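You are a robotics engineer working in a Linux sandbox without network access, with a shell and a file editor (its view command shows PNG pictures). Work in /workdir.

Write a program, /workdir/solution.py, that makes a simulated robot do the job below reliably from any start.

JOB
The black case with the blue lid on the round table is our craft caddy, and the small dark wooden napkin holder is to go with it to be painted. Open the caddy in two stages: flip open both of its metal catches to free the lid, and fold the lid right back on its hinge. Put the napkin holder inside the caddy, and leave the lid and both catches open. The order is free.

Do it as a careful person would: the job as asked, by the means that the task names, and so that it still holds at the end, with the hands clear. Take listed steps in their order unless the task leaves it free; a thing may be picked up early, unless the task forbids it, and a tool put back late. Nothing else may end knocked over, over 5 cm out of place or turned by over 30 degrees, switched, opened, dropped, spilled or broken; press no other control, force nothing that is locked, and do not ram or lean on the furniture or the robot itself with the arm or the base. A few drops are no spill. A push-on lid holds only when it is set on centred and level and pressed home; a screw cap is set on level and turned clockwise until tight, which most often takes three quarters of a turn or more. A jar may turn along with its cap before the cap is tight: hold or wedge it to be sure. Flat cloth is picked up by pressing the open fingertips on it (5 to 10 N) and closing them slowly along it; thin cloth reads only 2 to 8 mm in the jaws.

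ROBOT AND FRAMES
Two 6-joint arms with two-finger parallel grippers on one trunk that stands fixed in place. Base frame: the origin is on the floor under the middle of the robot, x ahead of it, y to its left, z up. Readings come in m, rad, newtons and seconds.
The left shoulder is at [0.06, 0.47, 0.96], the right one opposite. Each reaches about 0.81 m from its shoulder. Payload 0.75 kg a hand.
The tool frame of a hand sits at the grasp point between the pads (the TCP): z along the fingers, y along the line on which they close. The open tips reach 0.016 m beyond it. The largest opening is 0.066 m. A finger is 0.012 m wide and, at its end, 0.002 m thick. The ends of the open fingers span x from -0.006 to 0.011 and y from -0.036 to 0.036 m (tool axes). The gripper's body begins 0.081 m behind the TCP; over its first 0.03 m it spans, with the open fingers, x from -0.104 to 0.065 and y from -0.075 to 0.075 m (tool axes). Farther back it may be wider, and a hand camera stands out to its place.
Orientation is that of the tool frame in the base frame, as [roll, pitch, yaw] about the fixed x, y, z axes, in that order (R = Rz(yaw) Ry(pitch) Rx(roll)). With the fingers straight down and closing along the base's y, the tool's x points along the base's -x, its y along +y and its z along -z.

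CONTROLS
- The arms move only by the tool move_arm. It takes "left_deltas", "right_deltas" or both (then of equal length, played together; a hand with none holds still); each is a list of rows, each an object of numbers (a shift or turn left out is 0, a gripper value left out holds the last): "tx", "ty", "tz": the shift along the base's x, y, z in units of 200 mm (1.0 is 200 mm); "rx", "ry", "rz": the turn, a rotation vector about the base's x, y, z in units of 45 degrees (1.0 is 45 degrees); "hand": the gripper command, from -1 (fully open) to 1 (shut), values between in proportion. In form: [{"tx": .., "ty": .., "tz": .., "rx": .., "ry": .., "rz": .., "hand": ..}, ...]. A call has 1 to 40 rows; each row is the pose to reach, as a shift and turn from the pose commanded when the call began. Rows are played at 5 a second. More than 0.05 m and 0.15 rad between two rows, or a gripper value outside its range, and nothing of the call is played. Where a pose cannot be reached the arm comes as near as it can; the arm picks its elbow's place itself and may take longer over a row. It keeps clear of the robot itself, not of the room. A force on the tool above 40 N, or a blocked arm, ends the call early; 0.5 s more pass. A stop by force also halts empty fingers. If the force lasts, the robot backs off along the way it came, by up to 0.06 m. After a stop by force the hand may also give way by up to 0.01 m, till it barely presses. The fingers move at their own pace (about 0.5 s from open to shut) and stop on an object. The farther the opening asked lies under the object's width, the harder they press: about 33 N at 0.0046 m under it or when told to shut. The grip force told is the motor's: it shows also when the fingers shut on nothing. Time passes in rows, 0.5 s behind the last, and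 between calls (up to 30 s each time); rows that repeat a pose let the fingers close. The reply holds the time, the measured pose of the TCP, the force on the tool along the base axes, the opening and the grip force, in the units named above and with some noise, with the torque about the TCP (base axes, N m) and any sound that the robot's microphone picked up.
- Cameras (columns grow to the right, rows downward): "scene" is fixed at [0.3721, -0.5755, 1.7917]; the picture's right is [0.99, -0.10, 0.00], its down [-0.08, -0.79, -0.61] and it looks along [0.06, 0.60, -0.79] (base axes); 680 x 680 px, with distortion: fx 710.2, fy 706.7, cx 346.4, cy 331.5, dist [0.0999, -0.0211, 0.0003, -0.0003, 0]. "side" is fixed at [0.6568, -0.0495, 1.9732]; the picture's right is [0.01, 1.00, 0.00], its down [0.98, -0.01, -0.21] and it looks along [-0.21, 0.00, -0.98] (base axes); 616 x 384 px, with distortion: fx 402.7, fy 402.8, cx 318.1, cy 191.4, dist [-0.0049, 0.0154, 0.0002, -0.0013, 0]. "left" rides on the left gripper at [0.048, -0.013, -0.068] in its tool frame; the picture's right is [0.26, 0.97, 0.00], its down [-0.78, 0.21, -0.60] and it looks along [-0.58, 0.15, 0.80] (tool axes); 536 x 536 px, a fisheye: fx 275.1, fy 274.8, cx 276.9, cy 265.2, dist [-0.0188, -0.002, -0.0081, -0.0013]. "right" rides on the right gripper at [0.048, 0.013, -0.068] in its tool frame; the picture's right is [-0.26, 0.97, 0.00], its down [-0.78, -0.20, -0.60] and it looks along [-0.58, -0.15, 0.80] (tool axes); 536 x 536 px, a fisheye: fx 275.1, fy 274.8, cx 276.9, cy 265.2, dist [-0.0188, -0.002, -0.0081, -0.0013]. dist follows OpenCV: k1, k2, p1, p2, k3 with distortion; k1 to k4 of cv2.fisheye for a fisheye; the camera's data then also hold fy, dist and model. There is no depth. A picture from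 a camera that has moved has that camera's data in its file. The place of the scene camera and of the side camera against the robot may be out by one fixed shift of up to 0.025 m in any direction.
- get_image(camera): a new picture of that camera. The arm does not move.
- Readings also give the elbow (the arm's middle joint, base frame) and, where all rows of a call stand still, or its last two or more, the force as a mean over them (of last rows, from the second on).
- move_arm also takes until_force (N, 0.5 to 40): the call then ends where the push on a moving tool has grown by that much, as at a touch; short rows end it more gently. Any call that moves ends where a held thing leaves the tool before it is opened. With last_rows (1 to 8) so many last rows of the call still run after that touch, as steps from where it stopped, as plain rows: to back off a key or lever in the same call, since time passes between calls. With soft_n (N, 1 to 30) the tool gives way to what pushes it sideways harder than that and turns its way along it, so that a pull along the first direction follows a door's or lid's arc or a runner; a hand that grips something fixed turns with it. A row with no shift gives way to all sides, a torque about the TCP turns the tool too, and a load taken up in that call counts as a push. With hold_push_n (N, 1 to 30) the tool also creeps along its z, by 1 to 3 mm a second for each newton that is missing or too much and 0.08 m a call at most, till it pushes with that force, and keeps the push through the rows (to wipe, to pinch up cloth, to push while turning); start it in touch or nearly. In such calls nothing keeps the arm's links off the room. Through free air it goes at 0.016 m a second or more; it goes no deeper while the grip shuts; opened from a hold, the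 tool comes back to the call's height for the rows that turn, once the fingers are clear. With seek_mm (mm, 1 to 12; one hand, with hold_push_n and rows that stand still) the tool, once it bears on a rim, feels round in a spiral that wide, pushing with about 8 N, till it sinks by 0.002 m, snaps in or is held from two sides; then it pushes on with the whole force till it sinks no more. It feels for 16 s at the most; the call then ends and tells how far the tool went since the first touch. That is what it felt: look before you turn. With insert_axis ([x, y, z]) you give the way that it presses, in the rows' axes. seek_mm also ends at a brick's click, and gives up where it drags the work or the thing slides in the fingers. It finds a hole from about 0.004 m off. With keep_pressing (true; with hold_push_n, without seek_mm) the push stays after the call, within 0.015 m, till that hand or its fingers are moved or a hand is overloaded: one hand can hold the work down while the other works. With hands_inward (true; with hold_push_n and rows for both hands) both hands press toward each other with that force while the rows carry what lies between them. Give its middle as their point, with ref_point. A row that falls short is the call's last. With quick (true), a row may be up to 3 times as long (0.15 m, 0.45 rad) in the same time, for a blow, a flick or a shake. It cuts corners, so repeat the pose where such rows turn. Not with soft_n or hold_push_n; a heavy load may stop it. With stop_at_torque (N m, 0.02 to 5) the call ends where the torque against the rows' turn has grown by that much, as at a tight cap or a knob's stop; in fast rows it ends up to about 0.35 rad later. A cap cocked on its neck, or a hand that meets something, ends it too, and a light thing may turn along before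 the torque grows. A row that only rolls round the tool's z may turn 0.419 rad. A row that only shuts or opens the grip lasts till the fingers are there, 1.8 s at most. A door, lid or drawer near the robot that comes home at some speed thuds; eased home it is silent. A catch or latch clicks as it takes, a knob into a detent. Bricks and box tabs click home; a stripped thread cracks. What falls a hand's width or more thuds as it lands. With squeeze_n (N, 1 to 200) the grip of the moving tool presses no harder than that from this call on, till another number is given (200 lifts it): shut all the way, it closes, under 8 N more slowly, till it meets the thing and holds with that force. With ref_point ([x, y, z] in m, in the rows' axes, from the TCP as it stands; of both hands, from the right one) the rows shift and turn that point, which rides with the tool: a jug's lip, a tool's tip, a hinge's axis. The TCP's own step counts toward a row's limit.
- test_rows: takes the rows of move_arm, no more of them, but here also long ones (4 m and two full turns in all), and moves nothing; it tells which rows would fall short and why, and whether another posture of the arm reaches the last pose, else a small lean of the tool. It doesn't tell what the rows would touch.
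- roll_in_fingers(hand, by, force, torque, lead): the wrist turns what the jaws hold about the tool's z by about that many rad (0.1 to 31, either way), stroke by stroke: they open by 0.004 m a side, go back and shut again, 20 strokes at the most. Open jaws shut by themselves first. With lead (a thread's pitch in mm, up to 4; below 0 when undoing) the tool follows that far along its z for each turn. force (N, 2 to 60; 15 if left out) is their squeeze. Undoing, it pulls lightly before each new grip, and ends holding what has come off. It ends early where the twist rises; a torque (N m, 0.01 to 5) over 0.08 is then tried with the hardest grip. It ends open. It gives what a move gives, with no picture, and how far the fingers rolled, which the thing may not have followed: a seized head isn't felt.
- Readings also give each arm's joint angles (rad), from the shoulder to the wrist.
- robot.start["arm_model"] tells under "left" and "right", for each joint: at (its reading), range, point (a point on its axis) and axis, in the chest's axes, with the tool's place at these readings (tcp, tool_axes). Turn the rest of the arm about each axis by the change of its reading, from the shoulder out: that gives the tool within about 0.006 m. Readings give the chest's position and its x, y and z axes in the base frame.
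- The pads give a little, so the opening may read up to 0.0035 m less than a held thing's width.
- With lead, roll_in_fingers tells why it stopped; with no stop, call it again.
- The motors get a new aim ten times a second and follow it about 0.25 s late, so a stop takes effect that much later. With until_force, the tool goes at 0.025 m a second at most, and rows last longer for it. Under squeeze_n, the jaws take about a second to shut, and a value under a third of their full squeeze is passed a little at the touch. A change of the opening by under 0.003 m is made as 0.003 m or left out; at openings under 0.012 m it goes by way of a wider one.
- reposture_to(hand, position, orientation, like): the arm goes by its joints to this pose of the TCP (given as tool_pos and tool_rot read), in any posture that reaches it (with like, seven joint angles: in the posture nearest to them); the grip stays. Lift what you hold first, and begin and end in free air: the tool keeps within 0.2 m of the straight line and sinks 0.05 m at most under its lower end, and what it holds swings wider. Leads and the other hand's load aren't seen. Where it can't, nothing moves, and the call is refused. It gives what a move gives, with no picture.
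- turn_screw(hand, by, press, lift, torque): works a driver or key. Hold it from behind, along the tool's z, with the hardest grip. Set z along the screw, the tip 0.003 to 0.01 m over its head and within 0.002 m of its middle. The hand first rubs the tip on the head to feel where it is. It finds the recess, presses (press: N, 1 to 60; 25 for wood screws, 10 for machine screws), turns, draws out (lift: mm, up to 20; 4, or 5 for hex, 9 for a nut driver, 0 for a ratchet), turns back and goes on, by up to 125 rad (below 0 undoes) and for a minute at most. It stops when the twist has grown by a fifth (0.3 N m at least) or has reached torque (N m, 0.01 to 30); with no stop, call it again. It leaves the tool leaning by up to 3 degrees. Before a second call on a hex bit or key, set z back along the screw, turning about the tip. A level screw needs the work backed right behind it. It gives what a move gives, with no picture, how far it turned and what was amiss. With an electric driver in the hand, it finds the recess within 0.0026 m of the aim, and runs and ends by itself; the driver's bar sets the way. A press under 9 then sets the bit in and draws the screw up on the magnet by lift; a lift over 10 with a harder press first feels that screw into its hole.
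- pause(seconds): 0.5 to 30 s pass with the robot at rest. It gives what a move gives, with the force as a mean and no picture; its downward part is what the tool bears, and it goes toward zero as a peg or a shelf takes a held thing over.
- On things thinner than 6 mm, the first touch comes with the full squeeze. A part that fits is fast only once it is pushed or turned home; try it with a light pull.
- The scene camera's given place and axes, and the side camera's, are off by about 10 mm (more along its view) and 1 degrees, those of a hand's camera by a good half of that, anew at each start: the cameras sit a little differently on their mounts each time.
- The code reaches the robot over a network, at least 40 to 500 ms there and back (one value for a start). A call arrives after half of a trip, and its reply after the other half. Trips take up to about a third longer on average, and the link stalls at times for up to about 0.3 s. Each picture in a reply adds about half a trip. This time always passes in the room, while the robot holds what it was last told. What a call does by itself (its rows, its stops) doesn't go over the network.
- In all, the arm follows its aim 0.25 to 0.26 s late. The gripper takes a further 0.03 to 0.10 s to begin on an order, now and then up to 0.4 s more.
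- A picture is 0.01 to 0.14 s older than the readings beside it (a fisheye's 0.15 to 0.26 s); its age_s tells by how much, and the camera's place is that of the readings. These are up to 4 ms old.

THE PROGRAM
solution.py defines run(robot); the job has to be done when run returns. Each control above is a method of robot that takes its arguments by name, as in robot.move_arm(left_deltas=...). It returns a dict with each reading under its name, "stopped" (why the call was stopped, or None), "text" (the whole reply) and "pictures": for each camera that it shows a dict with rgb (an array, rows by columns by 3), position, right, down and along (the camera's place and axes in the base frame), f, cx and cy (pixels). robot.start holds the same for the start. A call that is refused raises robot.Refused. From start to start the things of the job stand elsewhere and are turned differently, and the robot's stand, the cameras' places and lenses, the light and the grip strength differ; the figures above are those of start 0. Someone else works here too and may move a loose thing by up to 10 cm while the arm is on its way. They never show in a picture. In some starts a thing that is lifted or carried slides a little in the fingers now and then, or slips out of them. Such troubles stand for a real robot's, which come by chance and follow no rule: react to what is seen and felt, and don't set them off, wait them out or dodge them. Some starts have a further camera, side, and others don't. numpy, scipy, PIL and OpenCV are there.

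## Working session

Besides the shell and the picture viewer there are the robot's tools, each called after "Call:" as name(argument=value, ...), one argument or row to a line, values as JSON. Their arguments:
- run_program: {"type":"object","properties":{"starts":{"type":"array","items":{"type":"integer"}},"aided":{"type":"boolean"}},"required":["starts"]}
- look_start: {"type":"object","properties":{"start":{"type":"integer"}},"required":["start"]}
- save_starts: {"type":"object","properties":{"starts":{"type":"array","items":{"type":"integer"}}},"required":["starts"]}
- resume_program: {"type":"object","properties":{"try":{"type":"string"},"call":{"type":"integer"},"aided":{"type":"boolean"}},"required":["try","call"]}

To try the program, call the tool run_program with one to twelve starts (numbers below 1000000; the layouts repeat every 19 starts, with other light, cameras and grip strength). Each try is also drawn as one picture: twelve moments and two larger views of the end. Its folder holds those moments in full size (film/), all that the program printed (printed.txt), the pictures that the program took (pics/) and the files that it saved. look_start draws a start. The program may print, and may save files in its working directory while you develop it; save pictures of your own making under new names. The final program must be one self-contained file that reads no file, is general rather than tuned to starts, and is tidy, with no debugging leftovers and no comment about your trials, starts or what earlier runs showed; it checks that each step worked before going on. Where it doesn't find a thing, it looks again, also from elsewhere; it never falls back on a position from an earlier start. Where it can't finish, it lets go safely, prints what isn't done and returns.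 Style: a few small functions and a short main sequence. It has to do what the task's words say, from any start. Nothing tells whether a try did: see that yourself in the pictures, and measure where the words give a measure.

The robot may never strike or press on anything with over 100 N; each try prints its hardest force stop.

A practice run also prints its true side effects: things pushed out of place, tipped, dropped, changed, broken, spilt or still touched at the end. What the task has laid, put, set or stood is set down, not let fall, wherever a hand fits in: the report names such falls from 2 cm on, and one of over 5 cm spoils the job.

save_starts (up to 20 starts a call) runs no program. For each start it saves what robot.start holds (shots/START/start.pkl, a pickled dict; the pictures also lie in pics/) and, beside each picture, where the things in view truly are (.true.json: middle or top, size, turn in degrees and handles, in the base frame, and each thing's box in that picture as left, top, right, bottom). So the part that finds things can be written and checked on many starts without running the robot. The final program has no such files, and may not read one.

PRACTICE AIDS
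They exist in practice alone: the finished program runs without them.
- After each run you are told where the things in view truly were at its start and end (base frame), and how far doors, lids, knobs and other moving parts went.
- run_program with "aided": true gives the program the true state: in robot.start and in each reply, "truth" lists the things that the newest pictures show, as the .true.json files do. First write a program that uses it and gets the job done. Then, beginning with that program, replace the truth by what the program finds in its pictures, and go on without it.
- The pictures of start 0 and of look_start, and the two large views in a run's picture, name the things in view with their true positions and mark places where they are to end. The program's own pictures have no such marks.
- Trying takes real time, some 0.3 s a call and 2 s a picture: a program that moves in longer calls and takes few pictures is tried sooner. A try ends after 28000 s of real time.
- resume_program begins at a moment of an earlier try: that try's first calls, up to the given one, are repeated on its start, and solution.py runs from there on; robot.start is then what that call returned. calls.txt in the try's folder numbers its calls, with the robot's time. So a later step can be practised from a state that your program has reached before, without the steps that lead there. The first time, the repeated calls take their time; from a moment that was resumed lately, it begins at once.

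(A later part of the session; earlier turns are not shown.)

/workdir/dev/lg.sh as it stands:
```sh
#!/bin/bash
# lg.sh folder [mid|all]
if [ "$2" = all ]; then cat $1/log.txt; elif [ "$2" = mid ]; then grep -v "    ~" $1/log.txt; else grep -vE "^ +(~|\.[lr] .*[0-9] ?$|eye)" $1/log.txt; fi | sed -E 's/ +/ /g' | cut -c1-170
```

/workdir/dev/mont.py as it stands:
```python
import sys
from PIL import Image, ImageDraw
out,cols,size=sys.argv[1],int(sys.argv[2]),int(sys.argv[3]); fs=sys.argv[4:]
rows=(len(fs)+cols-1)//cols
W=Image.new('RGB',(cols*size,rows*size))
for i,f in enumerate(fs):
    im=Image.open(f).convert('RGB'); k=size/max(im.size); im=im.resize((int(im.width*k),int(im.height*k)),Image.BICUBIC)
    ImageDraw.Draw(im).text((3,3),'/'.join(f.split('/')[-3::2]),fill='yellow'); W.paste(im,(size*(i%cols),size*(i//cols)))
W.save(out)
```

```bash
cd /workdir; cat src/3_planning.py
```

```text
# ---------------------------------------------------------------- kinematics and clearance

SHOULDER = {"left": np.array([0.06, 0.47, 0.96]), "right": np.array([0.06, -0.47, 0.96])}
OTHER = {"left": "right", "right": "left"}
UPPER_ARM, FOREARM, WRIST = 0.3058, 0.3, 0.2
PARKED = np.array([0, -19, 62, 0, 104, 0.0])
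DOWN = spin(V, 180.0)
WIDE = 0.066
IMPOSSIBLE, HANDOVER = np.inf, 4
ROUND_THE_INSIDE = [(-1, 1, -1, -0.095), (-1, 1, 0.095, 1), (-1, -0.191, -1, 1), (0.191, 1, -1, 1)]

Plan = namedtuple("Plan", "cost side path")


def joints(side, T):
    """Joint angles that put the tool at T, and the distance from shoulder to wrist."""
    w = T[..., :3, 3] - WRIST * T[..., :3, 2] - SHOULDER[side]
    stretch = norm(w, axis=-1)
    d = np.clip(stretch, 0.05, UPPER_ARM + FOREARM - 1e-4)
    waist = np.degrees(np.arctan2(w[..., 1], w[..., 0]))
    lift = np.degrees(np.arccos(w[..., 2] / stretch)
                      - np.arccos((UPPER_ARM**2 + d**2 - FOREARM**2) / (2 * UPPER_ARM * d)))
    elbow = np.degrees(np.arccos((d**2 - UPPER_ARM**2 - FOREARM**2) / (2 * UPPER_ARM * FOREARM)))
    M = spin(V, -lift - elbow) @ spin(UP, -waist) @ T
    wrist = np.degrees([np.arctan2(M[..., 1, 2], M[..., 0, 2]), np.arccos(np.clip(M[..., 2, 2], -1, 1)),
                        np.arctan2(M[..., 2, 1], -M[..., 2, 0])])
    return np.stack([waist, lift, elbow, *wrist], -1), stretch


def links(side, q):
    """Poses of elbow and tool at the joint angles q."""
    q = np.moveaxis(q, -1, 0)
    elbow = shift(SHOULDER[side]) @ spin(UP, q[0]) @ spin(V, q[1]) @ shift(UPPER_ARM * UP) @ spin(V, q[2])
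    return elbow, elbow @ shift(FOREARM * UP) @ spin(UP, q[3]) @ spin(V, q[4]) @ spin(UP, q[5]) @ shift(WRIST * UP)


def ridges(width, depths):
    """Points on the outer edges of the fingers, so far behind their ends."""
    return np.array([(x, s * (width / 2 + 0.002 + 0.4 * d), 0.0155 - d) for d in depths for s in (-1, 1)
                     for x in (-0.0006 - 0.33 * d, 0.0093 + 0.22 * d)])


def hand_points(width, free_depth):
    """Points that outline the hand, leaving out the fingers' last free_depth."""
    half = max(0.06, width / 2 + 0.042)
    return np.vstack([ridges(width, np.linspace(free_depth, 0.07, 4)),
                      grid(np.linspace(-0.04, 0.035, 4), np.linspace(-half, half, 6), [-0.111, -0.091, -0.072]),
                      grid([-0.104, -0.075], [-0.023, 0.023], [-0.13, -0.105, -0.081]),
                      grid([0.065], [-0.03, 0, 0.03], [-0.085, -0.06])])


def distance(points, blocks):
    """Distance from points (..., n, 3) to the nearest of the blocks, each a pose and two corners."""
    nearest = np.inf
    for T, low, high in blocks:
        p = apply(inv(T), points)
        x, y, z = np.moveaxis(np.maximum(low - p, p - high), -1, 0)
        outside = np.sqrt(np.maximum(x, 0)**2 + np.maximum(y, 0)**2 + np.maximum(z, 0)**2)
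        nearest = np.minimum(nearest, outside + np.minimum(np.maximum(np.maximum(x, y), z), 0))
    return nearest


def excess(x, easy, limit):
    """A cost that grows from 0 at easy to 1 at the limit, and steeply over the little that is possible beyond."""
    e = np.maximum((x - easy) / (limit - easy), 0)
    return np.where(e > 1.12, IMPOSSIBLE, e**2 + 60 * np.maximum(e - 1, 0))


def squares(options, *scales):
    """The cost of the first columns of the options being off zero, each on its own scale."""
    return ((options[:, :len(scales)] / scales)**2).sum(1)


def strain(side, paths):
    """How near each path (..., poses, 4, 4) comes to the limits of the arm."""
    q, stretch = joints(side, paths)
    jump = np.abs(np.diff(q, axis=-2, prepend=q[..., :1, :])).max(-1)
    terms = [3 * excess(stretch, 0.53, 0.593), excess(stretch, 0.26, 0.19), excess(q[..., 1], 68, 79),
             excess(q[..., 4], 35, 14), excess(q[..., 4], 105, 120), excess(jump, 50, 100),
             excess(np.abs(q[..., 3]), 120, 165), excess(np.abs(q[..., 5]), 120, 165)]
    return sum(t.max(-1) for t in terms)


def arm_gap(side, paths, blocks):
    """Clearance of forearm and wrist at each pose."""
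    elbow, _ = links(side, joints(side, paths)[0])
    spine = [apply(elbow, np.outer(np.linspace(0, FOREARM, 7), UP)), apply(paths, np.outer([-0.17, -0.14], UP))]
    return distance(np.concatenate(spine, -2), blocks).min(-1) - 0.04


def room(side, paths, blocks, hand, margin=0.025):
    """Clearance at each pose, in margins; the nearer the fingertips, the less of it is needed."""
    wanted = np.clip(0.2 * np.abs(hand[:, 2] - 0.0155), 0.005, margin)
    return np.minimum((distance(apply(paths, hand), blocks) / wanted).min(-1), arm_gap(side, paths, blocks) / margin)


def costs(side, paths, blocks, width, preference=0.0):
    """The cost of each path; clearance is only worked out for paths within reach."""
    cost = strain(side, paths) + preference
    good = cost < IMPOSSIBLE
    if good.any():
        cost[good] += 3 * excess(room(side, paths[good], blocks, hand_points(width, 0.025)).min(-1), 1, 0.25)
    return cost


def best(paths, blocks, width, preference, hands):
    """The cheapest path for any of the hands. They are given with their mishaps, which make them dearer."""
    plans = []
    for side, mishaps in hands.items():
        cost = (1 + mishaps) * costs(side, paths, blocks, width, preference) + 1.5 * mishaps
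        plans.append(Plan(cost.min(), side, paths[cost.argmin()]))
    return min(plans, key=lambda p: p.cost)


def feasible(plan, what):
    if plan.cost == IMPOSSIBLE:
        raise Setback(f"{what} is out of reach")
    return plan


class Scene:
    """Where the things stand. For planning, caddy and lid may hold one value for each pose of a path."""

    def __init__(self):
        self.caddy = self.home = self.holder = None
        self.catches, self.lid, self.clutter = dict.fromkeys(CATCHES, 0.0), 0.0, []
        self.mishaps = Counter()

    def hands(self, sides=SHOULDER):
        return {side: self.mishaps[side] for side in sides}

    def but(self, **changes):
        other = copy.copy(self)
        vars(other).update(changes)
        return other

    def but_catch(self, u):
        return self.but(catches={k: a for k, a in self.catches.items() if k != u})

    def shape(self):
        """The caddy as it should look. A half open lid stands at no exact angle, so it only counts as hiding things."""
        body, *rest = caddy_shape(self.catches, self.lid)
        return [body] + placed(np.eye(4), rest, None if self.lid in (0, LID_OPEN) else IGNORED)

    def astray(self):
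        return (apart(self.caddy, self.home) > (0.035, 22)).any()

    def in_caddy(self, point):
        return self.lid == LID_OPEN and (np.abs(apply(inv(self.caddy), point)) < (0.2, 0.104, RIM)).all()

    def catch_block(self, u):
        return self.caddy @ catch_turn(u, self.catches[u]), (-0.02, -0.13, 0.1), (0.02, HOOK_EDGE, 0.188)

    def loose_blocks(self):
        holder = [] if self.holder is None else [(self.holder, *HOLDER_BOUNDS)]
        return holder + [(shift(p), (-0.02, -0.02, -0.02), (0.02, 0.02, 0.025)) for p in self.clutter]

    def blocks(self, height=0.04, hollow=False):
        """What the arms keep clear of: the table up to that height, the trunk, the wall and the things."""
        blocks = self.loose_blocks() + [(np.eye(4), *corners) for corners in [
            ((-9, -9, -9), (9, 9, TABLE + (0.2 if self.caddy is None else height))),
            ((-9, -9, -9), (0.21, 9, 0.9)), ((0.2, 0.62, -9), (9, 9, 9))]]
        if self.caddy is not None:
            top = self.caddy @ lid_turn(self.lid)
            parts = ROUND_THE_INSIDE if hollow else [(-0.2, 0.2, -0.104, 0.106)]
            blocks += [(top, (-0.2, -0.102, 0.124), (0.2, 0.104, LID_TOP)),
                       (top, (-0.08, -0.01, LID_TOP), (0.08, 0.01, 0.195))]
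            blocks += [(self.caddy, (a, c, 0), (b, d, RIM)) for a, b, c, d in parts]
            blocks += map(self.catch_block, self.catches)
        return blocks


def reachable(side, poses):
    return list(joints(side, poses[strain(side, poses[:, None]) < IMPOSSIBLE])[0])


def detours(side, T):
    """Joint angles near T that are drawn back, sideways or up."""
    q = joints(side, T)[0]
    home = (SHOULDER[side] - T[:3, 3]) * [1, 1, 0]
    home /= norm(home)
    ways = np.array([UP, home, -T[:3, 2], 0.7 * (home + UP), np.cross(UP, home), np.cross(home, UP)])
    drawn = [q + k * (PARKED - q) * [0, 1, 1, 0, wrist, 0] for k, wrist in ((0.5, 0), (1, 0), (1, 1))]
    return reachable(side, shift(np.vstack([0.07 * ways, 0.16 * ways])) @ T) + drawn


def stations(side, start, goal):
    """Joint angles on, over and beside the straight way."""
    ways = shift(grid((-0.16, -0.08, 0), [0], (0, 0.06, 0.14, 0.3)))
    return reachable(side, (ways[:, None] @ blend(start, goal, np.linspace(0, 1, 5))).reshape(-1, 4, 4))


def from_edge(T):
    return TABLE_RADIUS - norm(T[..., :2, 3] - TABLE_MIDDLE, axis=-1)


def hazard(holder):
    """How bad it would be if the holder fell from there."""
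    return 8 * (holder[..., 2, 3] - TABLE) + 60 * np.clip(0.1 - from_edge(holder), 0, 0.1) + 3 * (1 - holder[..., 2, 2])


def route(side, start, goal, blocks, opening, load=None):
    """A short way by the joints from start to goal, well clear of the blocks; with a load, low over the table."""
    def gap(poses):
        return np.minimum(distance(apply(poses, hand), blocks).min(-1), arm_gap(side, poses, blocks))

    hand, margin, ends = hand_points(opening, 0), 0.06, np.array([start, goal])
    if load is not None:
        hand, margin = np.vstack([hand, apply(load, HOLDER_POINTS)]), 0.045
    nodes = np.array([*joints(side, ends)[0], *detours(side, start), *detours(side, goal),
                      *stations(side, start, goal)])
    legs = links(side, np.linspace(nodes[:, None], nodes, 13, axis=2))[1]
    length = 0.02 + norm(np.diff(legs[..., :3, 3], axis=2), axis=-1).sum(2)
    length += 0.001 * np.abs(nodes[:, None] - nodes).max(2)
    from_ends = norm(legs[..., None, :3, 3] - ends[:, :3, 3], axis=-1)
    wanted = np.minimum(margin, (gap(ends) + 5 * margin * from_ends).min(-1))
    cramped = np.maximum(wanted[:, 0, 0] - gap(legs[:, 0, 0]), 0)
    lack, checked = np.maximum(cramped[:, None], cramped), np.zeros(length.shape, bool)
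    length *= 1 if load is None else (1 + hazard(legs @ load).mean(2)) / 3
    while True:
        before = dijkstra(length * (1 + 15 * lack) + 1500 * lack**2, indices=1, return_predecessors=True)[1]
        stops = [0]
        while stops[-1] != 1:
            stops.append(before[stops[-1]])
        used = stops[1:], stops[:-1]
        if checked[used].all():
            return np.concatenate(legs[used[::-1]][:, 1:])
        lack[used], checked[used] = np.maximum(wanted[used] - gap(legs[used]), 0).max(1), True


# ---------------------------------------------------------------- the manoeuvres, in the caddy's frame

TIP = np.array([0.0045, 0, 0.0155])
CLOSED_TIP = ridges(0, np.linspace(0, 0.03, 31))


def release_path(u, skew, lean, roll):
    """Above the catch, then shut fingertips on the lid right behind its hook, the outer one tilted up."""
    R = spin(UP, skew) @ spin(U, -11.0) @ spin(V, lean) @ DOWN @ spin(UP, roll)
    points = apply(R, CLOSED_TIP)
    low = points[:, 2].min()
    beside_hook = points[points[:, 2] < low + 0.005]
    x, y, _ = beside_hook[beside_hook[:, 1].argmin()]
    on_lid = shift([u - x - 0.01 * np.sin(np.radians(skew)), HOOK_EDGE + 0.0045 - y, LID_TOP - low]) @ R
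    return shift([(0, -0.03, 0.025) - 0.06 * R[:3, 2], (0, 0, 0.011), (0, 0, 0)]) @ on_lid


def fold_path(u, lean, outward, roll):
    """Two strokes: against the hook to open it half way, then down the inside of its plate."""
    R = spin(U, outward) @ spin(V, lean) @ DOWN @ spin(UP, roll)
    corners = apply(R, CLOSED_TIP[:4])
    tip = corners.mean(0) * [1, 1, 0] + corners.min(0) * UP
    way = [(-0.091, 0.197), (-0.091, 0.183), (-0.112, 0.175), (-0.135, 0.172), (-0.155, 0.162), (-0.15, 0.195),
           (-0.122, 0.195), (-0.124, 0.175), (-0.126, 0.16), (-0.145, 0.143), (-0.16, 0.122), (-0.164, 0.088),
           (-0.155, 0.17)]
    way = np.array([(u, v, z) for v, z in way]) - tip
    above = way[0] + (0, -0.035, 0.01) - 0.06 * R[:3, 2]
    return shift([above, *way, above]) @ R


LIP_ANGLES = np.array([0, 0, 0, 0, 8, 18, 30, 42, 54, 66, 78, 86.0])


def lip_path(u, yaw, swing, pitch, roll):
    """Shut fingertips under the lid's lip, pressed lightly into its corner while the lid swings up."""
    t = np.minimum(LIP_ANGLES / 70, 1)
    R = spin(UP, yaw + t * swing) @ spin(U, 90 - pitch - 8 * t) @ DOWN @ spin(UP, roll + 90)
    lid = lid_turn(LIP_ANGLES)
    points = apply(inv(lid) @ R, CLOSED_TIP) - inv(lid)[:, None, :3, 3]
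    front = points[..., 1].max(1)
    top = np.where(points[..., 1] > front[:, None] - 0.006, points[..., 2], -1).max(1)
    inward = np.interp(LIP_ANGLES, [0, 42, 54, 78], [0.002, 0.008, 0.014, 0.035])
    where = np.column_stack([u - points[:, :4, 0].mean(1), -0.104 + inward - front, 0.127 - top])
    where[:3] += [(0, -0.05, 0.04), (0, -0.022, -0.012), (0, 0, -0.012)]
    R[:, :3, 3] = apply(lid, where[:, None])[:, 0]
    return R


def handle_grip(u, lean, rock, roll, back):
    """Fingers across the carrying handle, or so far back from there."""
    return (shift([u, 0, 0.1913]) @ spin(U, rock) @ spin(V, lean) @ DOWN @ spin(UP, roll)
            @ shift(np.multiply.outer(0.011 - back, UP) - TIP))


HANDLE_ANGLES = np.array([0, 0, 0, 10, 25, 40, 55, 70, 86, 96, LID_OPEN, LID_OPEN])


def handle_path(u, lean, lean_end, lead, roll):
    """The lid swung by its handle to past its balance; from there on the hand only draws back."""
    rock = np.interp(HANDLE_ANGLES, [0, 40, 86, LID_OPEN], [-lead, -0.75 * lead, -0.75 * lead, 22 - 0.75 * lead])
    back = np.array([0.085, 0.04, 0, 0, 0, 0, 0, 0, 0, 0.006, 0.014, 0.05])
    leans = np.interp(HANDLE_ANGLES, [0, 86], [lean, lean_end])
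    return lid_turn(HANDLE_ANGLES) @ handle_grip(u, leans, rock, roll, back)


def push_path(angles, u, lean, outward, roll):
    """Shut fingertips against the inside of the lid's front edge while it stands at those angles."""
    tips = apply(lid_turn(angles), [(u, -0.08, 0.115)])[:, 0]
    tips[[0, -1], 2] += 0.05
    return shift(tips) @ spin(U, outward) @ spin(V, lean) @ DOWN @ spin(UP, roll) @ shift(-TIP)


def plan_release(scene, u):
    options = grid(range(-30, 31, 10), range(-32, 33, 8), (0, 180))
    paths = scene.caddy @ np.array([release_path(u, *o) for o in options])
    camera_under = np.maximum(-paths[:, 0, 2, 0], 0)
    return best(paths, scene.but_catch(u).blocks(), 0.02, squares(options, 20, 35) + 3 * camera_under, scene.hands())


def plan_fold(scene, u):
    options = grid(range(-54, 55, 6), (-6, 0, 8, 16, 24), (0, 90, 180, 270))
    paths = scene.caddy @ np.array([fold_path(u, *o) for o in options])
    edgewise = options[:, 2] % 180 > 0
    return best(paths, scene.but_catch(u).blocks(), 0, squares(options, 50, 30) + 0.5 * edgewise, scene.hands())


def plan_lip(scene, sides):
    options = grid((-0.014, 0, 0.014), range(-40, 41, 10), (-30, 0, 30), (8, 16), (0, 90, 180, 270))
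    paths = scene.caddy @ np.array([lip_path(*o) for o in options])
    blocks = scene.but(lid=np.where(LIP_ANGLES > 50, LID_OPEN, LIP_ANGLES)).blocks()
    return best(paths, blocks, 0, squares(options, 0.02, 35, 50, 14), scene.hands(sides))


def plan_handle(scene, sides):
    """With a firm grip the arm works against the hinge as well, so its strain counts twice."""
    options = grid((-0.035, 0, 0.035), range(-48, 49, 8), range(-48, 49, 8), (0, 12), (0, 180))
    u, lean, lean_end, lead = options[:, :4].T
    sensible = (np.abs(lean - lean_end) <= 24) & (u * lean >= 0)
    preference = (u / 0.06)**2 + (lean / 60)**2 + ((lean - lean_end) / 40)**2 + (lead / 25)**2
    paths = scene.caddy @ np.array([handle_path(*o) for o in options[sensible]])
    plan = best(paths, scene.but(lid=HANDLE_ANGLES).blocks(), 0.03, preference[sensible], scene.hands(sides))
    return plan._replace(cost=plan.cost + strain(plan.side, plan.path))


def plan_push(scene, sides):
    angles = np.array([scene.lid - 15, scene.lid - 15, scene.lid, 80, 90, 100, 100])
    options = grid((-0.14, -0.06, 0, 0.06, 0.14), range(-60, 61, 15), range(-30, 91, 15), (0, 90, 180, 270))
    paths = scene.caddy @ np.array([push_path(angles, *o) for o in options])
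    blocks = scene.but(lid=np.maximum(angles + 4, scene.lid)).blocks()
    return best(paths, blocks, 0, squares(options, 0.2, 60, 90), scene.hands(sides))


def plan_hold(scene, target, holds, width, preference):
    """The best of the holds: three poses that lead onto the caddy, and two that leave it at the target."""
    stands = np.array([scene.caddy] * 3 + [target] * 2)
    blocks = scene.but(caddy=stands).blocks(0.02)
    return best(stands @ holds, blocks, width, preference, scene.hands(scene.free_sides()))


def plan_haul(scene, target):
    """Sliding the caddy by its handle."""
    options = grid(np.linspace(-0.058, 0.058, 5), range(-48, 49, 8), range(-24, 25, 8), (0, 180))
    holds = np.array([handle_grip(*o, np.array([0.085, 0.04, 0, 0, 0.06])) for o in options])
    return plan_hold(scene, target, holds, 0.03, squares(options, 0.08, 60, 28))


def wall_holds(spot, way, options, way_out):
    """Holds with the fingertips on that spot of the caddy's side, for each yaw (from that way), pitch and roll.

    The way out goes so far up and so far back."""
    yaw, pitch, roll = options.T
    tips = (shift(spot) @ spin(UP, yaw + np.degrees(np.arctan2(way[1], way[0])))
            @ spin(V, 90 + pitch) @ spin(UP, roll) @ shift(-TIP))
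    up, back = (0.06, 0, 0, 0, way_out[0]), (0.06, 0.025, 0, 0, way_out[1])
    return shift(np.outer(up, UP)) @ tips[:, None] @ shift(np.outer(back, -UP))


def plan_tug(scene, target):
    """Sliding the caddy by the lid's lip, pinched from above and below."""
    options = grid(range(-40, 41, 10), (4, 10, 16), (90, 270))
    askew = np.degrees(np.arccos(abs(heading(scene.caddy, target) @ V))) + 2 * apart(scene.caddy, target)[1]
    preference = 2 + 2 * excess(askew, 10, 35) + squares(options, 35, 14)
    return plan_hold(scene, target, wall_holds((0, -0.102, 0.13), V, options, (0, 0.05)), 0.022, preference)


def plan_shove(scene, target):
    """Sliding the caddy with the shut fingertips against the side that faces away from the target."""
    way = heading(scene.caddy, target)
    shares = np.abs(way) / (0.197, 0.101, 1)
    options = grid(range(-60, 61, 15), (15, 30, 45), (0, 90, 180, 270))
    askew = np.degrees(np.arccos(abs(way[shares.argmax()])))
    between_catches = shares.argmax() == 1 and way[1] > 0
    preference = excess(askew, 8, 20) + 3 * between_catches + squares(options, 50, 60)
    holds = wall_holds(0.08 * UP - way / shares.max(), way, options, (0.08, 0.03))
    return plan_hold(scene, target, holds, 0, preference)


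def crowding(scene, target):
    """The cost of the caddy coming near the table's edge, the trunk or other things on its way to the target."""
    way = np.array(between(scene.caddy, target, 0.03, 0.1))
    swept = apply(way, grid(np.linspace(-0.197, 0.197, 21), np.linspace(-0.1, 0.1, 11), [0.02])).reshape(-1, 3)
    catch_ends = np.vstack([apply(way @ catch_turn(u, a), CATCH[-1].points) for u, a in scene.catches.items()])
    body_gap, catch_gap = (np.min(distance(points, scene.loose_blocks())) for points in (swept, catch_ends))
    return (excess(from_edge(target), 0.14, 0.08) + excess(swept[:, 0].min(), 0.27, 0.22)
            + 3 * excess(body_gap, 0.07, 0.015) + 8 * excess(catch_gap, 0.05, -0.025))


def plan_return(scene):
    """The cost of shoving the open caddy home, straight or along one of its axes at a time; and where to first."""
    def leg(start, target):
        there = scene.but(caddy=start)
        return plan_shove(there, target).cost + crowding(there, target)

    def by_way_of(T):
        cost, rest = leg(scene.caddy, T), (apart(T, scene.home)[0] / 0.012)**2
        return cost + (min(rest, 1 + leg(T, targets[0])) if rest > 1 and cost < IMPOSSIBLE else rest)

    targets = scene.caddy @ shift(apply(inv(scene.caddy), scene.home[:3, 3]) * [U + V, U + V / 2, U / 2 + V, U, V])
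    return min(((by_way_of(T), T) for T in targets), key=lambda p: p[0])


def plan_view(scene, side, eye, point):
    """A pose from which the hand camera looks down on the point, if possible with nothing in between."""
    far, around, tilt, roll = grid((0.24, 0.32, 0.42), range(0, 360, 20), (10, 25, 40, 55), range(-90, 91, 45)).T
    cameras = (shift(point) @ spin(UP, around) @ spin(V, tilt) @ shift(np.outer(far, UP)) @ DOWN
               @ spin(UP, roll + 90) @ spin(U, -12.0))
    sight = np.linspace(cameras[:, :3, 3], point + 0.02 * UP, 30, axis=1)
    hidden = distance(sight, scene.but(holder=None).blocks(0, hollow=scene.in_caddy(point))).min(1) < 0
    with_room_ahead = (cameras @ eye)[:, None] @ shift([0 * UP, 0.04 * UP])
    return best(with_room_ahead, scene.blocks(), WIDE, (far / 0.3)**2 + (tilt / 45)**2 + 5 * hidden, {side: 0})


# ---------------------------------------------------------------- the napkin holder's way, in its own frame

PIVOTS, SLANTS = (0, 12, 24, 36, 48), np.array([0, 15, 28])
AJAR = 0.04


def plate_grip(lean, plate, roll):
    """Fingers on one plate of the holder, leaning along it."""
    x, z = (0.02, 0.038) if abs(lean) < 90 else (0.03, 0.054)
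    spot = -x * np.clip(lean / 30, -1, 1), 0.0215 * plate, z
    return shift(spot) @ spin(V, -lean) @ DOWN @ spin(UP, roll) @ shift(-TIP)


GRIPS = np.array([plate_grip(*g) for g in grid([*range(-75, 76, 15), -135, -120, 120, 135], (-1, 1), (0, 180))])


def pick_path(holder, grip, slant=0):
    """A look from above, and three poses going in on the plate, slanting in from its outside."""
    outward = np.cross(grip[:3, 1] * np.sign(grip[1, 1] * grip[1, 3]), grip[:3, 2])
    tool = holder @ spin(outward, slant, grip[:3, 3]) @ grip
    axis, lean = np.cross(UP, tool[:3, 2]) + 1e-9, np.degrees(np.arccos(np.clip(-tool[2, 2], -1, 1)))
    look = spin(axis / norm(axis), lean / 2, tool[:3, 3]) @ tool
    return np.array([look @ shift(-0.105 * UP), *tool @ shift(np.outer((-0.06, -0.016, 0), UP))])


def plan_lift(scene, side, tool, load):
    """Off the table; and aside first, if the holder stands close to something or under a catch."""
    aside = grid(*[np.linspace(-0.06, 0.06, 7)] * 2, [0])
    paths = shift(aside[:, None] * [[0.4], [1], [1]] + np.outer((0.003, 0.006, 0.03), UP)) @ tool
    lack = np.maximum(0.045 - distance(apply(paths @ load, HOLDER_POINTS), scene.blocks(-1)).min(2), 0)
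    dislike = 100 * lack.sum(1) + 20 * norm(aside, axis=1) + 50 * np.maximum(0.08 - from_edge(paths[:, 1] @ load), 0)
    return best(paths, scene.blocks(-1), 0.007, dislike, {side: 0})


def toil(side, A, B):
    """The cost of carrying something from tool poses A to B."""
    return (np.abs(joints(side, A)[0] - joints(side, B)[0]).max(-1) / 120)**2


def plan_place(scene, side, grip, pivots=(0,)):
    """The way down to the caddy's floor with that grip. The floor may turn the holder by one of the pivots."""
    spots = grid(np.linspace(-0.125, 0.125, 11), (-0.04, -0.02, 0, 0.02, 0.04), [FLOOR], range(0, 360, 15))
    stands, ahead, plans = shift(spots[:, :3]) @ spin(UP, spots[:, 3]), np.copysign(1, grip[0, 2]), []
    for pivot in pivots:
        outline = grid((-0.05, 0.05 + 0.0013 * pivot), (-0.025, 0.025), [0]) * ahead
        gap = ((0.19, 0.094) - np.abs(apply(stands, outline))[..., :2]).min((1, 2))
        paths = (scene.caddy @ shift(np.outer((0.15 + 0.001 * pivot, 0.075, 0), UP)) @ stands[gap > 0.02, None]
                 @ spin(V, ahead * pivot, apply(grip, TIP)) @ grip)
        preference = excess(gap[gap > 0.02], 0.045, 0.02) + pivot / 8
        plans.append(best(paths, scene.blocks(0, hollow=True), 0.03, preference, {side: 0}))
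    return min(plans, key=lambda p: p.cost)


def free_places(scene, ys, heights, near):
    """Clear upright poses of the holder on or over the table, and how little each is liked."""
    spots = grid(np.arange(0.35, 0.56, 0.04), ys, TABLE + np.array(heights), range(0, 360, 30))
    stands = shift(spots[:, :3]) @ spin(UP, spots[:, 3])
    dislike = (excess(distance(apply(stands, HOLDER_POINTS), scene.blocks(-1)).min(1), 0.06, 0.035)
               + excess(from_edge(stands), 0.18, 0.06)
               + 12 * (spots[:, 2] - TABLE - heights[0]) + (norm(spots[:, :2] - near[:2, 3], axis=1) / 0.25)**2)
    return stands[dislike < IMPOSSIBLE], dislike[dislike < IMPOSSIBLE]


def plan_put_back(scene, side, grip, near):
    stands, dislike = free_places(scene, np.arange(-0.48, 0.41, 0.04), [0], near)
    paths = shift(np.outer((0.07, 0.05, 0), UP)) @ stands[:, None] @ grip
    return best(paths, scene.blocks(0), 0.03, dislike, {side: 0})


def pair_costs(grips):
    """How near two hands come to each other, for each of these grips of one and each grip of the other."""
    hand = hand_points(0.03, 0)
    gaps = np.array([[cdist(a, b).min() for b in apply(GRIPS, hand)] for a in apply(grips, hand)])
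    return np.where(grips[:, :3, 2] @ GRIPS[:, :3, 2].T > 0.2, IMPOSSIBLE, 4 * excess(gaps, 0.055, 0.024))


def meeting_costs(side, stands, blocks, grips, ends):
    """The cost of each grip at each meeting place, and of the way between there and that grip's end pose."""
    going_in = shift([-0.08 * UP, 0 * UP])
    return np.array([costs(side, stands[:, None] @ grip @ going_in, blocks, AJAR, toil(side, stands @ grip, end))
                     for grip, end in zip(grips, ends)])


def plan_delivery(scene, side, holder, grips, pivots=(0,)):
    """For each of that hand's grips: the cost of getting the holder from that pose into the open caddy,
    and the other hand's grip and the meeting place if it has to change hands."""
    scene, plans = scene.but(lid=LID_OPEN, holder=None), []
    for grip in grips:
        cost, _, path = plan_place(scene, side, grip, pivots)
        plans.append((cost + toil(side, holder @ grip, path[0]), None, None))
    if min(p[0] for p in plans) < HANDOVER:
        return plans
    pairs = pair_costs(grips)
    places = {j: p for j in np.flatnonzero(pairs.min(0) < IMPOSSIBLE)
              if (p := plan_place(scene, OTHER[side], GRIPS[j])).cost < IMPOSSIBLE}
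    if places:
        takes = list(places)
        stands, dislike = free_places(scene, np.arange(-0.18, 0.25, 0.06), (0.06, 0.17, 0.26), scene.caddy)
        take = meeting_costs(OTHER[side], stands, scene.blocks(0), GRIPS[takes], [p.path[0] for p in places.values()])
        take += [[p.cost] for p in places.values()]
        for i, give in enumerate(meeting_costs(side, stands, scene.blocks(0), grips, holder @ grips)):
            total = HANDOVER + dislike + give + take + pairs[i, takes, None]
            j, k = np.unravel_index(total.argmin(), total.shape)
            plans[i] = min(plans[i], (total[j, k], GRIPS[takes[j]], stands[k]), key=lambda p: p[0])
    return plans


def plan_pick(scene, sides):
    """The cost, hand, grip and slant that serve best for the holder's whole way."""
    plans = [(IMPOSSIBLE, None, None, None)]
    paths = np.array([[pick_path(scene.holder, grip, slant) for slant in SLANTS] for grip in GRIPS])
    for side in sides:
        cost = costs(side, paths, scene.but(holder=None).blocks(0), AJAR, 1.5 * (1 + paths[..., 3, 2, 2]) + SLANTS / 4)
        grips, cost = (a[cost.min(1) < IMPOSSIBLE] for a in (GRIPS, cost))
        if len(grips):
            cost += [p[:1] for p in plan_delivery(scene, side, scene.holder, grips)]
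            i, j = np.unravel_index(cost.argmin(), cost.shape)
            plans.append((cost[i, j], side, grips[i], SLANTS[j]))
    return min(plans, key=lambda p: p[0])
```

```bash
cd /workdir; dev/lg.sh runs/052_start336 | sed -n '/DROP/,$p' | cut -c1-200 | head -70; ls runs/052_start336 | head -100 | tr '\n' ' '; cat dev/t54.py | head -30
```

```text
 DROP row 4
PRINT Setback: the napkin holder slipped out of the fingers.
 track m0.84 (0.511,0.013,-70) away 26 TRUE 95 95 105 too[0.514, 0.018, 0.891]-69.0/0 nap[0.467, 0.314, 0.855]105.0/90
 fallen #119 m0.30 at [484 88 834] [387 11 876] [ 0. -0. 1.] [0.467, 0.314, 0.855]105.0/90
 fallen #122 m0.44 at [537 -62 834] [ 512 -109 860] [0.1 1. 0. ] [0.467, 0.314, 0.855]105.0/90
 fallen #126 m0.91 at [460 296 830] [467 311 857] [-0. 1. 0.] [0.467, 0.314, 0.855]105.0/90
== pick_holder #126
 pick 8.2 left -45
 nearby #128 m0.75 [ 2.6 2.2 -0.6] [ 1.3 -0.4 0. ] TRUE 95 95 105 too[0.514, 0.018, 0.891]-69.0/0 nap[0.467, 0.314, 0.855]105.0/90
PRINT Setback: the fingers missed the napkin holder.
 track m0.84 (0.511,0.013,-70) away 26 TRUE 95 95 105 too[0.514, 0.018, 0.891]-69.0/0 nap[0.45, 0.279, 0.855]115.0/90
 fallen #138 m0.66 at [467 311 830] [451 276 857] [ 0. 1. -0.] [0.45, 0.279, 0.855]115.0/90
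== pick_holder #138
 pick 14.5 left 30
 nearby #141 m0.72 [-2.3 0.3 2.2] [-0.5 -0.4 -0.9] TRUE 95 95 105 too[0.514, 0.018, 0.891]-69.0/0 nap[0.45, 0.279, 0.855]115.0/90
 > left hand out of reach, approached as far as the arm can: row 1 (row 1: the arm can't take that pose from this posture; short by 0.0 m and 0.07 rad)
 .l #146 n3 tip[-288 36 58] F[-2 0 0] w26.0 d0.253 short
PRINT Setback: the fingers missed the napkin holder.
 track m0.84 (0.511,0.013,-70) away 26 TRUE 95 95 105 too[0.514, 0.018, 0.891]-69.0/0 nap[0.454, 0.283, 0.855]110.0/90
 fallen #154 m0.91 at [451 276 830] [454 280 857] [-0. 1. 0.] [0.454, 0.283, 0.855]110.0/90
== pick_holder #154
 pick 7.4 left -45
 nearby #156 m0.75 [ 2.5 1.4 -0.6] [ 0.6 -0.3 0.1] TRUE 95 95 105 too[0.514, 0.018, 0.891]-69.0/0 nap[0.454, 0.283, 0.855]110.0/90
PRINT Setback: the fingers missed the napkin holder.
 track m0.86 (0.511,0.012,-70) away 26 TRUE 95 95 105 too[0.514, 0.018, 0.891]-69.0/0 nap[0.428, 0.249, 0.855]111.0/90
 fallen #166 m0.79 at [454 280 830] [430 246 860] [0. 1. 0.] [0.428, 0.249, 0.855]111.0/90
== pick_holder #166
 pick 11.7 left 30
 nearby #168 m0.72 [-2.7 -0.2 3.6] [ 3.3 -0.7 -1.2] TRUE 95 95 105 too[0.514, 0.018, 0.891]-69.0/0 nap[0.428, 0.249, 0.855]111.0/90
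 > left hand out of reach, approached as far as the arm can: row 1 (row 1: the arm can't take that pose from this posture; short by 0.0 m and 0.087 rad)
 .l #173 n3 tip[-273 9 58] F[2 0 2] w26.2 d0.247 short
PRINT Setback: the fingers missed the napkin holder.
 track m0.83 (0.511,0.011,-70) away 25 TRUE 95 95 105 too[0.514, 0.017, 0.891]-69.0/0 nap[0.432, 0.252, 0.855]110.0/90
 fallen #181 m0.89 at [430 246 830] [432 249 857] [ 0. 1. -0.] [0.432, 0.252, 0.855]110.0/90
== pick_holder #181
 pick 17.8 left 30
 nearby #184 m0.72 [-2.2 0.5 2.2] [ 0.4 -0.5 -1.2] TRUE 95 95 105 too[0.514, 0.017, 0.891]-69.0/0 nap[0.432, 0.252, 0.855]110.0/90
 > left hand out of reach, approached as far as the arm can: row 1 (row 1: the arm can't take that pose from this posture; short by 0.0 m and 0.07 rad)
 .l #189 n3 tip[-270 10 58] F[ 0 -2 1] w26.0 d0.247 short
PRINT Setback: the fingers missed the napkin holder.
 track m0.84 (0.511,0.011,-70) away 25 TRUE 95 95 105 too[0.514, 0.016, 0.891]-69.0/0 nap[0.433, 0.258, 0.855]105.0/90
 fallen #197 m0.90 at [432 249 830] [433 255 858] [-0. 1. 0.] [0.433, 0.258, 0.855]105.0/90
== pick_holder #197
 pick 7.6 left -45
 nearby #199 m0.73 [ 2.5 0.9 -1.3] [ 0.7 -0.4 0.8] TRUE 95 95 105 too[0.514, 0.016, 0.891]-69.0/0 nap[0.433, 0.258, 0.855]105.0/90
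PRINT Setback: the fingers missed the napkin holder.
 track m0.85 (0.512,0.010,-70) away 25 TRUE 95 95 105 too[0.515, 0.015, 0.891]-69.0/0 nap[0.406, 0.238, 0.855]112.0/90
 fallen #209 m0.81 at [433 255 830] [407 235 859] [0. 1. 0.] [0.406, 0.238, 0.855]112.0/90
== pick_holder #209
 pick 13.1 left 15
 nearby #211 m0.77 [-2.2 -1.7 3.6] [ 2. -0.8 -1.2] TRUE 95 95 105 too[0.515, 0.015, 0.891]-69.0/0 nap[0.406, 0.238, 0.855]112.0/90
 > left hand out of reach, approached as far as the arm can: row 1 (row 1: the arm can't take that pose from this posture; short by 0.0 m and 0.087 rad)
 .l #216 n3 tip[-260 -17 58] F[0 2 0] w26.2 d0.295 short
PRINT Setback: the fingers missed the napkin holder.
PRINT Not done: the napkin holder is not in the caddy.
 track m0.82 (0.512,0.009,-70) away 24 TRUE 95 95 105 too[0.515, 0.015, 0.891]-69.0/0 nap[0.4, 0.238, 0.855]112.0/90
END TRUE 95 95 105 too[0.515, 0.015, 0.891]-69.0/0 nap[0.4, 0.238, 0.855]112.0/90 cpu 176s
calls.txt fall119.pkl fall122.pkl fall126.pkl fall138.pkl fall154.pkl fall166.pkl fall181.pkl fall197.pkl fall209.pkl film film.png held113.pkl log.txt near106.pkl near128.pkl near141.pkl near156.pkl near168.pkl near184.pkl near199.pkl near211.pkl ov009_reg.jpg ov010_hold.jpg ov011_hold.jpg ov015_reg.jpg ov032_reg.jpg ov041_reg.jpg ov044_reg.jpg ov050_reg.jpg ov055_reg.jpg ov066_reg.jpg ov069_reg.jpg ov075_reg.jpg ov077_hold.jpg ov080_reg.jpg ov094_reg.jpg ov103_hold.jpg ov104_hold.jpg ov106_near.jpg ov113_held.jpg ov119_fall.jpg ov122_fall.jpg ov126_fall.jpg ov128_near.jpg ov138_fall.jpg ov141_near.jpg ov154_fall.jpg ov156_near.jpg ov166_fall.jpg ov168_near.jpg ov181_fall.jpg ov184_near.jpg ov197_fall.jpg ov199_near.jpg ov209_fall.jpg ov211_near.jpg pics printed.txt sag.pkl solution.py state011.pkl state027.pkl state041.pkl state050.pkl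 state051.pkl state066.pkl state075.pkl state094.pkl state101.pkl state112.pkl state114.pkl state134.pkl state148.pkl state162.pkl state175.pkl state191.pkl state205.pkl from p8 import *
import json,glob
from PIL import Image
def pic(f):
    cam=f.split('_')[-1][:-4]
    j=f.replace('.png','.json')
    d=json.load(open(j)) if glob.glob(j) else json.load(open(f.rsplit('/',1)[0]+f'/000_{cam}.json'))
    d['rgb']=np.array(Image.open(f).convert('RGB')); return d
f=lambda T:'None' if T is None else f"({T[0,3]:.3f},{T[1,3]:.3f},{np.degrees(np.arctan2(T[1,0],T[0,0])):.0f})"
if __name__=='__main__':
  for s in (308,309,313):
    R=f'/workdir/runs/047_start{s}/pics/'
    home=P(LAY[s%19][0]); print(s,LAY[s%19])
    p0=Picture(pic(R+'002_side.png')); T,m=find_caddy(p0); cam=home@inv(T)@p0.pose
    for g in sorted(glob.glob(R+'*_side.png')):
        p=Picture(pic(g)); p.pose=cam
        T,m=find_standing(p,home,ON_TABLE); print('  ',g[-12:],f(T),round(m,2))
```

```bash
cd /workdir; dev/lg.sh runs/052_start336 all | sed -n '/pick_holder #126/,/fallen #154/p' | cut -c1-130; python dev/mont.py view/a.png 3 500 runs/052_start336/ov128_near.jpg runs/052_start336/ov141_near.jpg runs/052_start336/ov138_fall.jpg; grep -n "" runs/052_start336/calls.txt | sed -n 126,136p | cut -c1-200; ls runs/052_start336/film runs/052_start336/pics | tr '\n' ' '
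```

```text
== pick_holder #126
 pick 8.2 left -45
 ~route l legs 1 gap min 48 ends 48 68
 .l #127 n25 tip[-366 117 118] F[-8 -1 2] w66.0 d0.533 
 ~err [ 0 5 -1] [-0.3 0. 0. 0.1 -0.1 -0.1] [-0.4 -0.2 0.1 -0.1 0. -0.2]
 nearby #128 m0.75 [ 2.6 2.2 -0.6] [ 1.3 -0.4 0. ] TRUE 95 95 105 too[0.514, 0.018, 0.891]-69.0/0 nap[0.467, 0.314, 0.855]105.0/90
 .l #129 n7 tip[-356 107 60] F[-22 -5 5] w39.8 d0.550 
 ~err [-1 1 0] [0. 0.1 0.1 0. 0. 0.1] [-0.1 -0.1 0.1 -0.1 0.1 -0. ]
 .l #130 n4 tip[-330 77 53] F[20 6 -5] w39.8 d0.526 
 ~err [2 2 3] [ 0.1 0. 0.3 0. -0.1 0.2] [-0. -0.1 -0.1 -0.1 0. 0. ]
 .l #131 n5 tip[-322 66 52] F[19 7 -3] w21.9 d0.516 
 ~err [3 4 7] [ 0.1 0. 0.3 0. -0.1 0.2] [-0. -0.1 -0.1 -0.1 0. 0. ]
 .l #132 n3 tip[-321 66 53] F[20 7 -2] w0.0 d0.516 
 .l #133 n3 tip[-321 66 52] F[4 0 1] w26.0 d0.516 
 .l #134 n3 tip[-355 107 58] F[-21 -5 5] w26.0 d0.551 
 ~err [ 0 0 -2] [ 0.1 0. 0.3 0. -0.1 0.2] [-0. -0.1 -0.1 -0.1 0. 0. ]
PRINT Setback: the fingers missed the napkin holder.
 track m0.84 (0.511,0.013,-70) away 26 TRUE 95 95 105 too[0.514, 0.018, 0.891]-69.0/0 nap[0.45, 0.279, 0.855]115.0/90
 ~route l legs 1 gap min -25 ends -25 59
 .l #136 n9 tip[-328 97 82] F[24 2 -4] w26.0 d0.541 
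 ~err [ 0 1 -2] [ 0.1 0. 0.3 0. -0.1 0.2] [-0. -0.1 -0.1 -0.1 0. 0. ]
 .l #137 n17 tip[-292 89 154] F[22 -1 2] w66.0 d0.520 
 ~err [-1 -1 1] [ 0.1 0.1 0.3 0.1 -0.1 0.2] [-0.1 -0.2 -0.1 -0. 0.1 -0. ]
 fallen #138 m0.66 at [467 311 830] [451 276 857] [ 0. 1. -0.] [0.45, 0.279, 0.855]115.0/90
== pick_holder #138
 pick 14.5 left 30
 ~route l legs 2 gap min 60 ends 60 71
 .l #140 n48 tip[-315 -26 125] F[10 -6 -2] w66.0 d0.319 
 ~err [1 1 1] [ 0. -0. 0.3 0.1 -0.1 0.1] [ 0. -0.1 -0. -0. 0.1 0.1]
 nearby #141 m0.72 [-2.3 0.3 2.2] [-0.5 -0.4 -0.9] TRUE 95 95 105 too[0.514, 0.018, 0.891]-69.0/0 nap[0.45, 0.279, 0.855]115.0/90
 .l #142 n6 tip[-312 -22 72] F[2 1 8] w40.0 d0.211 
 ~err [ 1 -1 2] [ 0.1 -0. 0.3 0.1 -0.1 0.2] [-0.1 -0.1 -0.1 -0. 0.1 0.2]
 .l #143 n4 tip[-295 14 50] F[-8 6 6] w40.0 d0.238 
 ~err [ 2 -2 1] [ 0. -0.1 0.2 -0.1 -0. 0.3] [ 0. -0.2 -0.2 -0.2 0.1 0.1]
 .l #144 n4 tip[-290 26 43] F[-9 4 6] w22.1 d0.248 
 ~err [ 1 -1 1] [ 0. -0.1 0.2 -0.1 -0. 0.3] [ 0. -0.2 -0.2 -0.2 0.1 0.1]
 .l #145 n3 tip[-289 33 51] F[-5 6 10] w12.9 d0.251 
 > left hand out of reach, approached as far as the arm can: row 1 (row 1: the arm can't take that pose from this posture; short b
 .l #146 n3 tip[-288 36 58] F[-2 0 0] w26.0 d0.253 short
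 .l #147 n3 tip[-288 36 58] F[0 0 0] w26.0 d0.253 
 .l #148 n4 tip[-313 -28 58] F[ 8 -8 -13] w26.0 d0.206 
 ~err [ -5 -3 -12] [ 0. -0.1 0.2 -0.1 -0. 0.3] [ 0. -0.2 -0.2 -0.2 0.1 0.1]
PRINT Setback: the fingers missed the napkin holder.
 track m0.84 (0.511,0.013,-70) away 26 TRUE 95 95 105 too[0.514, 0.018, 0.891]-69.0/0 nap[0.454, 0.283, 0.855]110.0/90
 ~route l legs 2 gap min -8 ends -8 32
 .l #150 n5 tip[-310 -32 67] F[ 2 2 -11] w26.0 d0.208 
 ~err [ -4 -5 -11] [ 0. -0.1 0.2 -0.1 -0. 0.3] [ 0. -0.2 -0.2 -0.2 0.1 0.1]
 ~renew [ -4 3 -12]
 .l #153 n43 tip[-264 64 152] F[-18 3 -4] w66.0 d0.512 
 ~err [ 2 -1 0] [-0. -0. 0.1 0.1 0.2 -0.1] [-0. -0.3 -0.1 -0.3 -0.1 -0.3]
 fallen #154 m0.91 at [451 276 830] [454 280 857] [-0. 1. 0.] [0.454, 0.283, 0.855]110.0/90
126:126 292.6 s get_image
127:127 313.2 s move_arm
128:128 313.3 s get_image
129:129 317.1 s move_arm
130:130 318.5 s move_arm
131:131 320.2 s move_arm
132:132 321.6 s move_arm
133:133 323.9 s move_arm
134:134 325.2 s move_arm
135:135 325.5 s get_image
136:136 328.5 s move_arm
runs/052_start336/film: 00_0s.png 01_41s.png 02_66s.png 03_96s.png 04_136s.png 05_179s.png 06_214s.png 07_286s.png 08_370s.png 09_457s.png 10_536s.png 11_594s.png  runs/052_start336/pics: 000_left.json 000_left.png 000_right.json 000_right.png 000_scene.json 000_scene.png 000_side.json 000_side.png 001_scene.json 001_scene.png 002_side.json 002_side.png 011_left.json 011_left.png 012_scene.json 012_scene.png 013_side.json 013_side.png 014_scene.json 014_scene.png 017_scene.json 017_scene.png 018_left.json 018_left.png 028_scene.json 028_scene.png 033_scene.json 033_scene.png 039_scene.json 039_scene.png 040_right.json 040_right.png 050_scene.json 050_scene.png 051_right.json 051_right.png 053_scene.json 053_scene.png 054_right.json 054_right.png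 060_scene.json 060_scene.png 061_right.json 061_right.png 062_scene.json 062_scene.png 066_scene.json 066_scene.png 067_left.json 067_left.png 079_scene.json 079_scene.png 080_left.json 080_left.png 082_scene.json 082_scene.png 083_left.json 083_left.png 089_scene.json 089_scene.png 090_left.json 090_left.png 091_scene.json 091_scene.png 092_scene.json 092_scene.png 095_scene.json 095_scene.png 096_left.json 096_left.png 103_scene.json 103_scene.png 107_scene.json 107_scene.png 111_scene.json 111_scene.png 112_left.json 112_left.png 118_scene.json 118_scene.png 119_side.json 119_side.png 120_scene.json 120_scene.png 121_scene.json 121_scene.png 122_scene.json 122_scene.png 123_side.json 123_side.png 125_left.json 125_left.png 133_left.json 133_left.png 135_scene.json 135_scene.png 139_left.json 139_left.png 143_right.json 143_right.png 146_scene.json 146_scene.png 148_left.json 148_left.png 151_left.json 151_left.png 158_scene.json 158_scene.png 161_left.json 161_left.png 165_left.json 165_left.png 173_scene.json 173_scene.png 178_left.json 178_left.png 181_left.json 181_left.png 188_scene.json 188_scene.png 191_left.json 191_left.png 194_left.json 194_left.png 202_scene.json 202_scene.png 207_left.json 207_left.png 211_left.json 211_left.png 219_scene.json 219_scene.png 224_left.json 224_left.png 227_left.json 227_left.png 234_scene.json 234_scene.png 237_left.json 237_left.png 239_left.json 239_left.png 248_scene.json 248_scene.png 
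```

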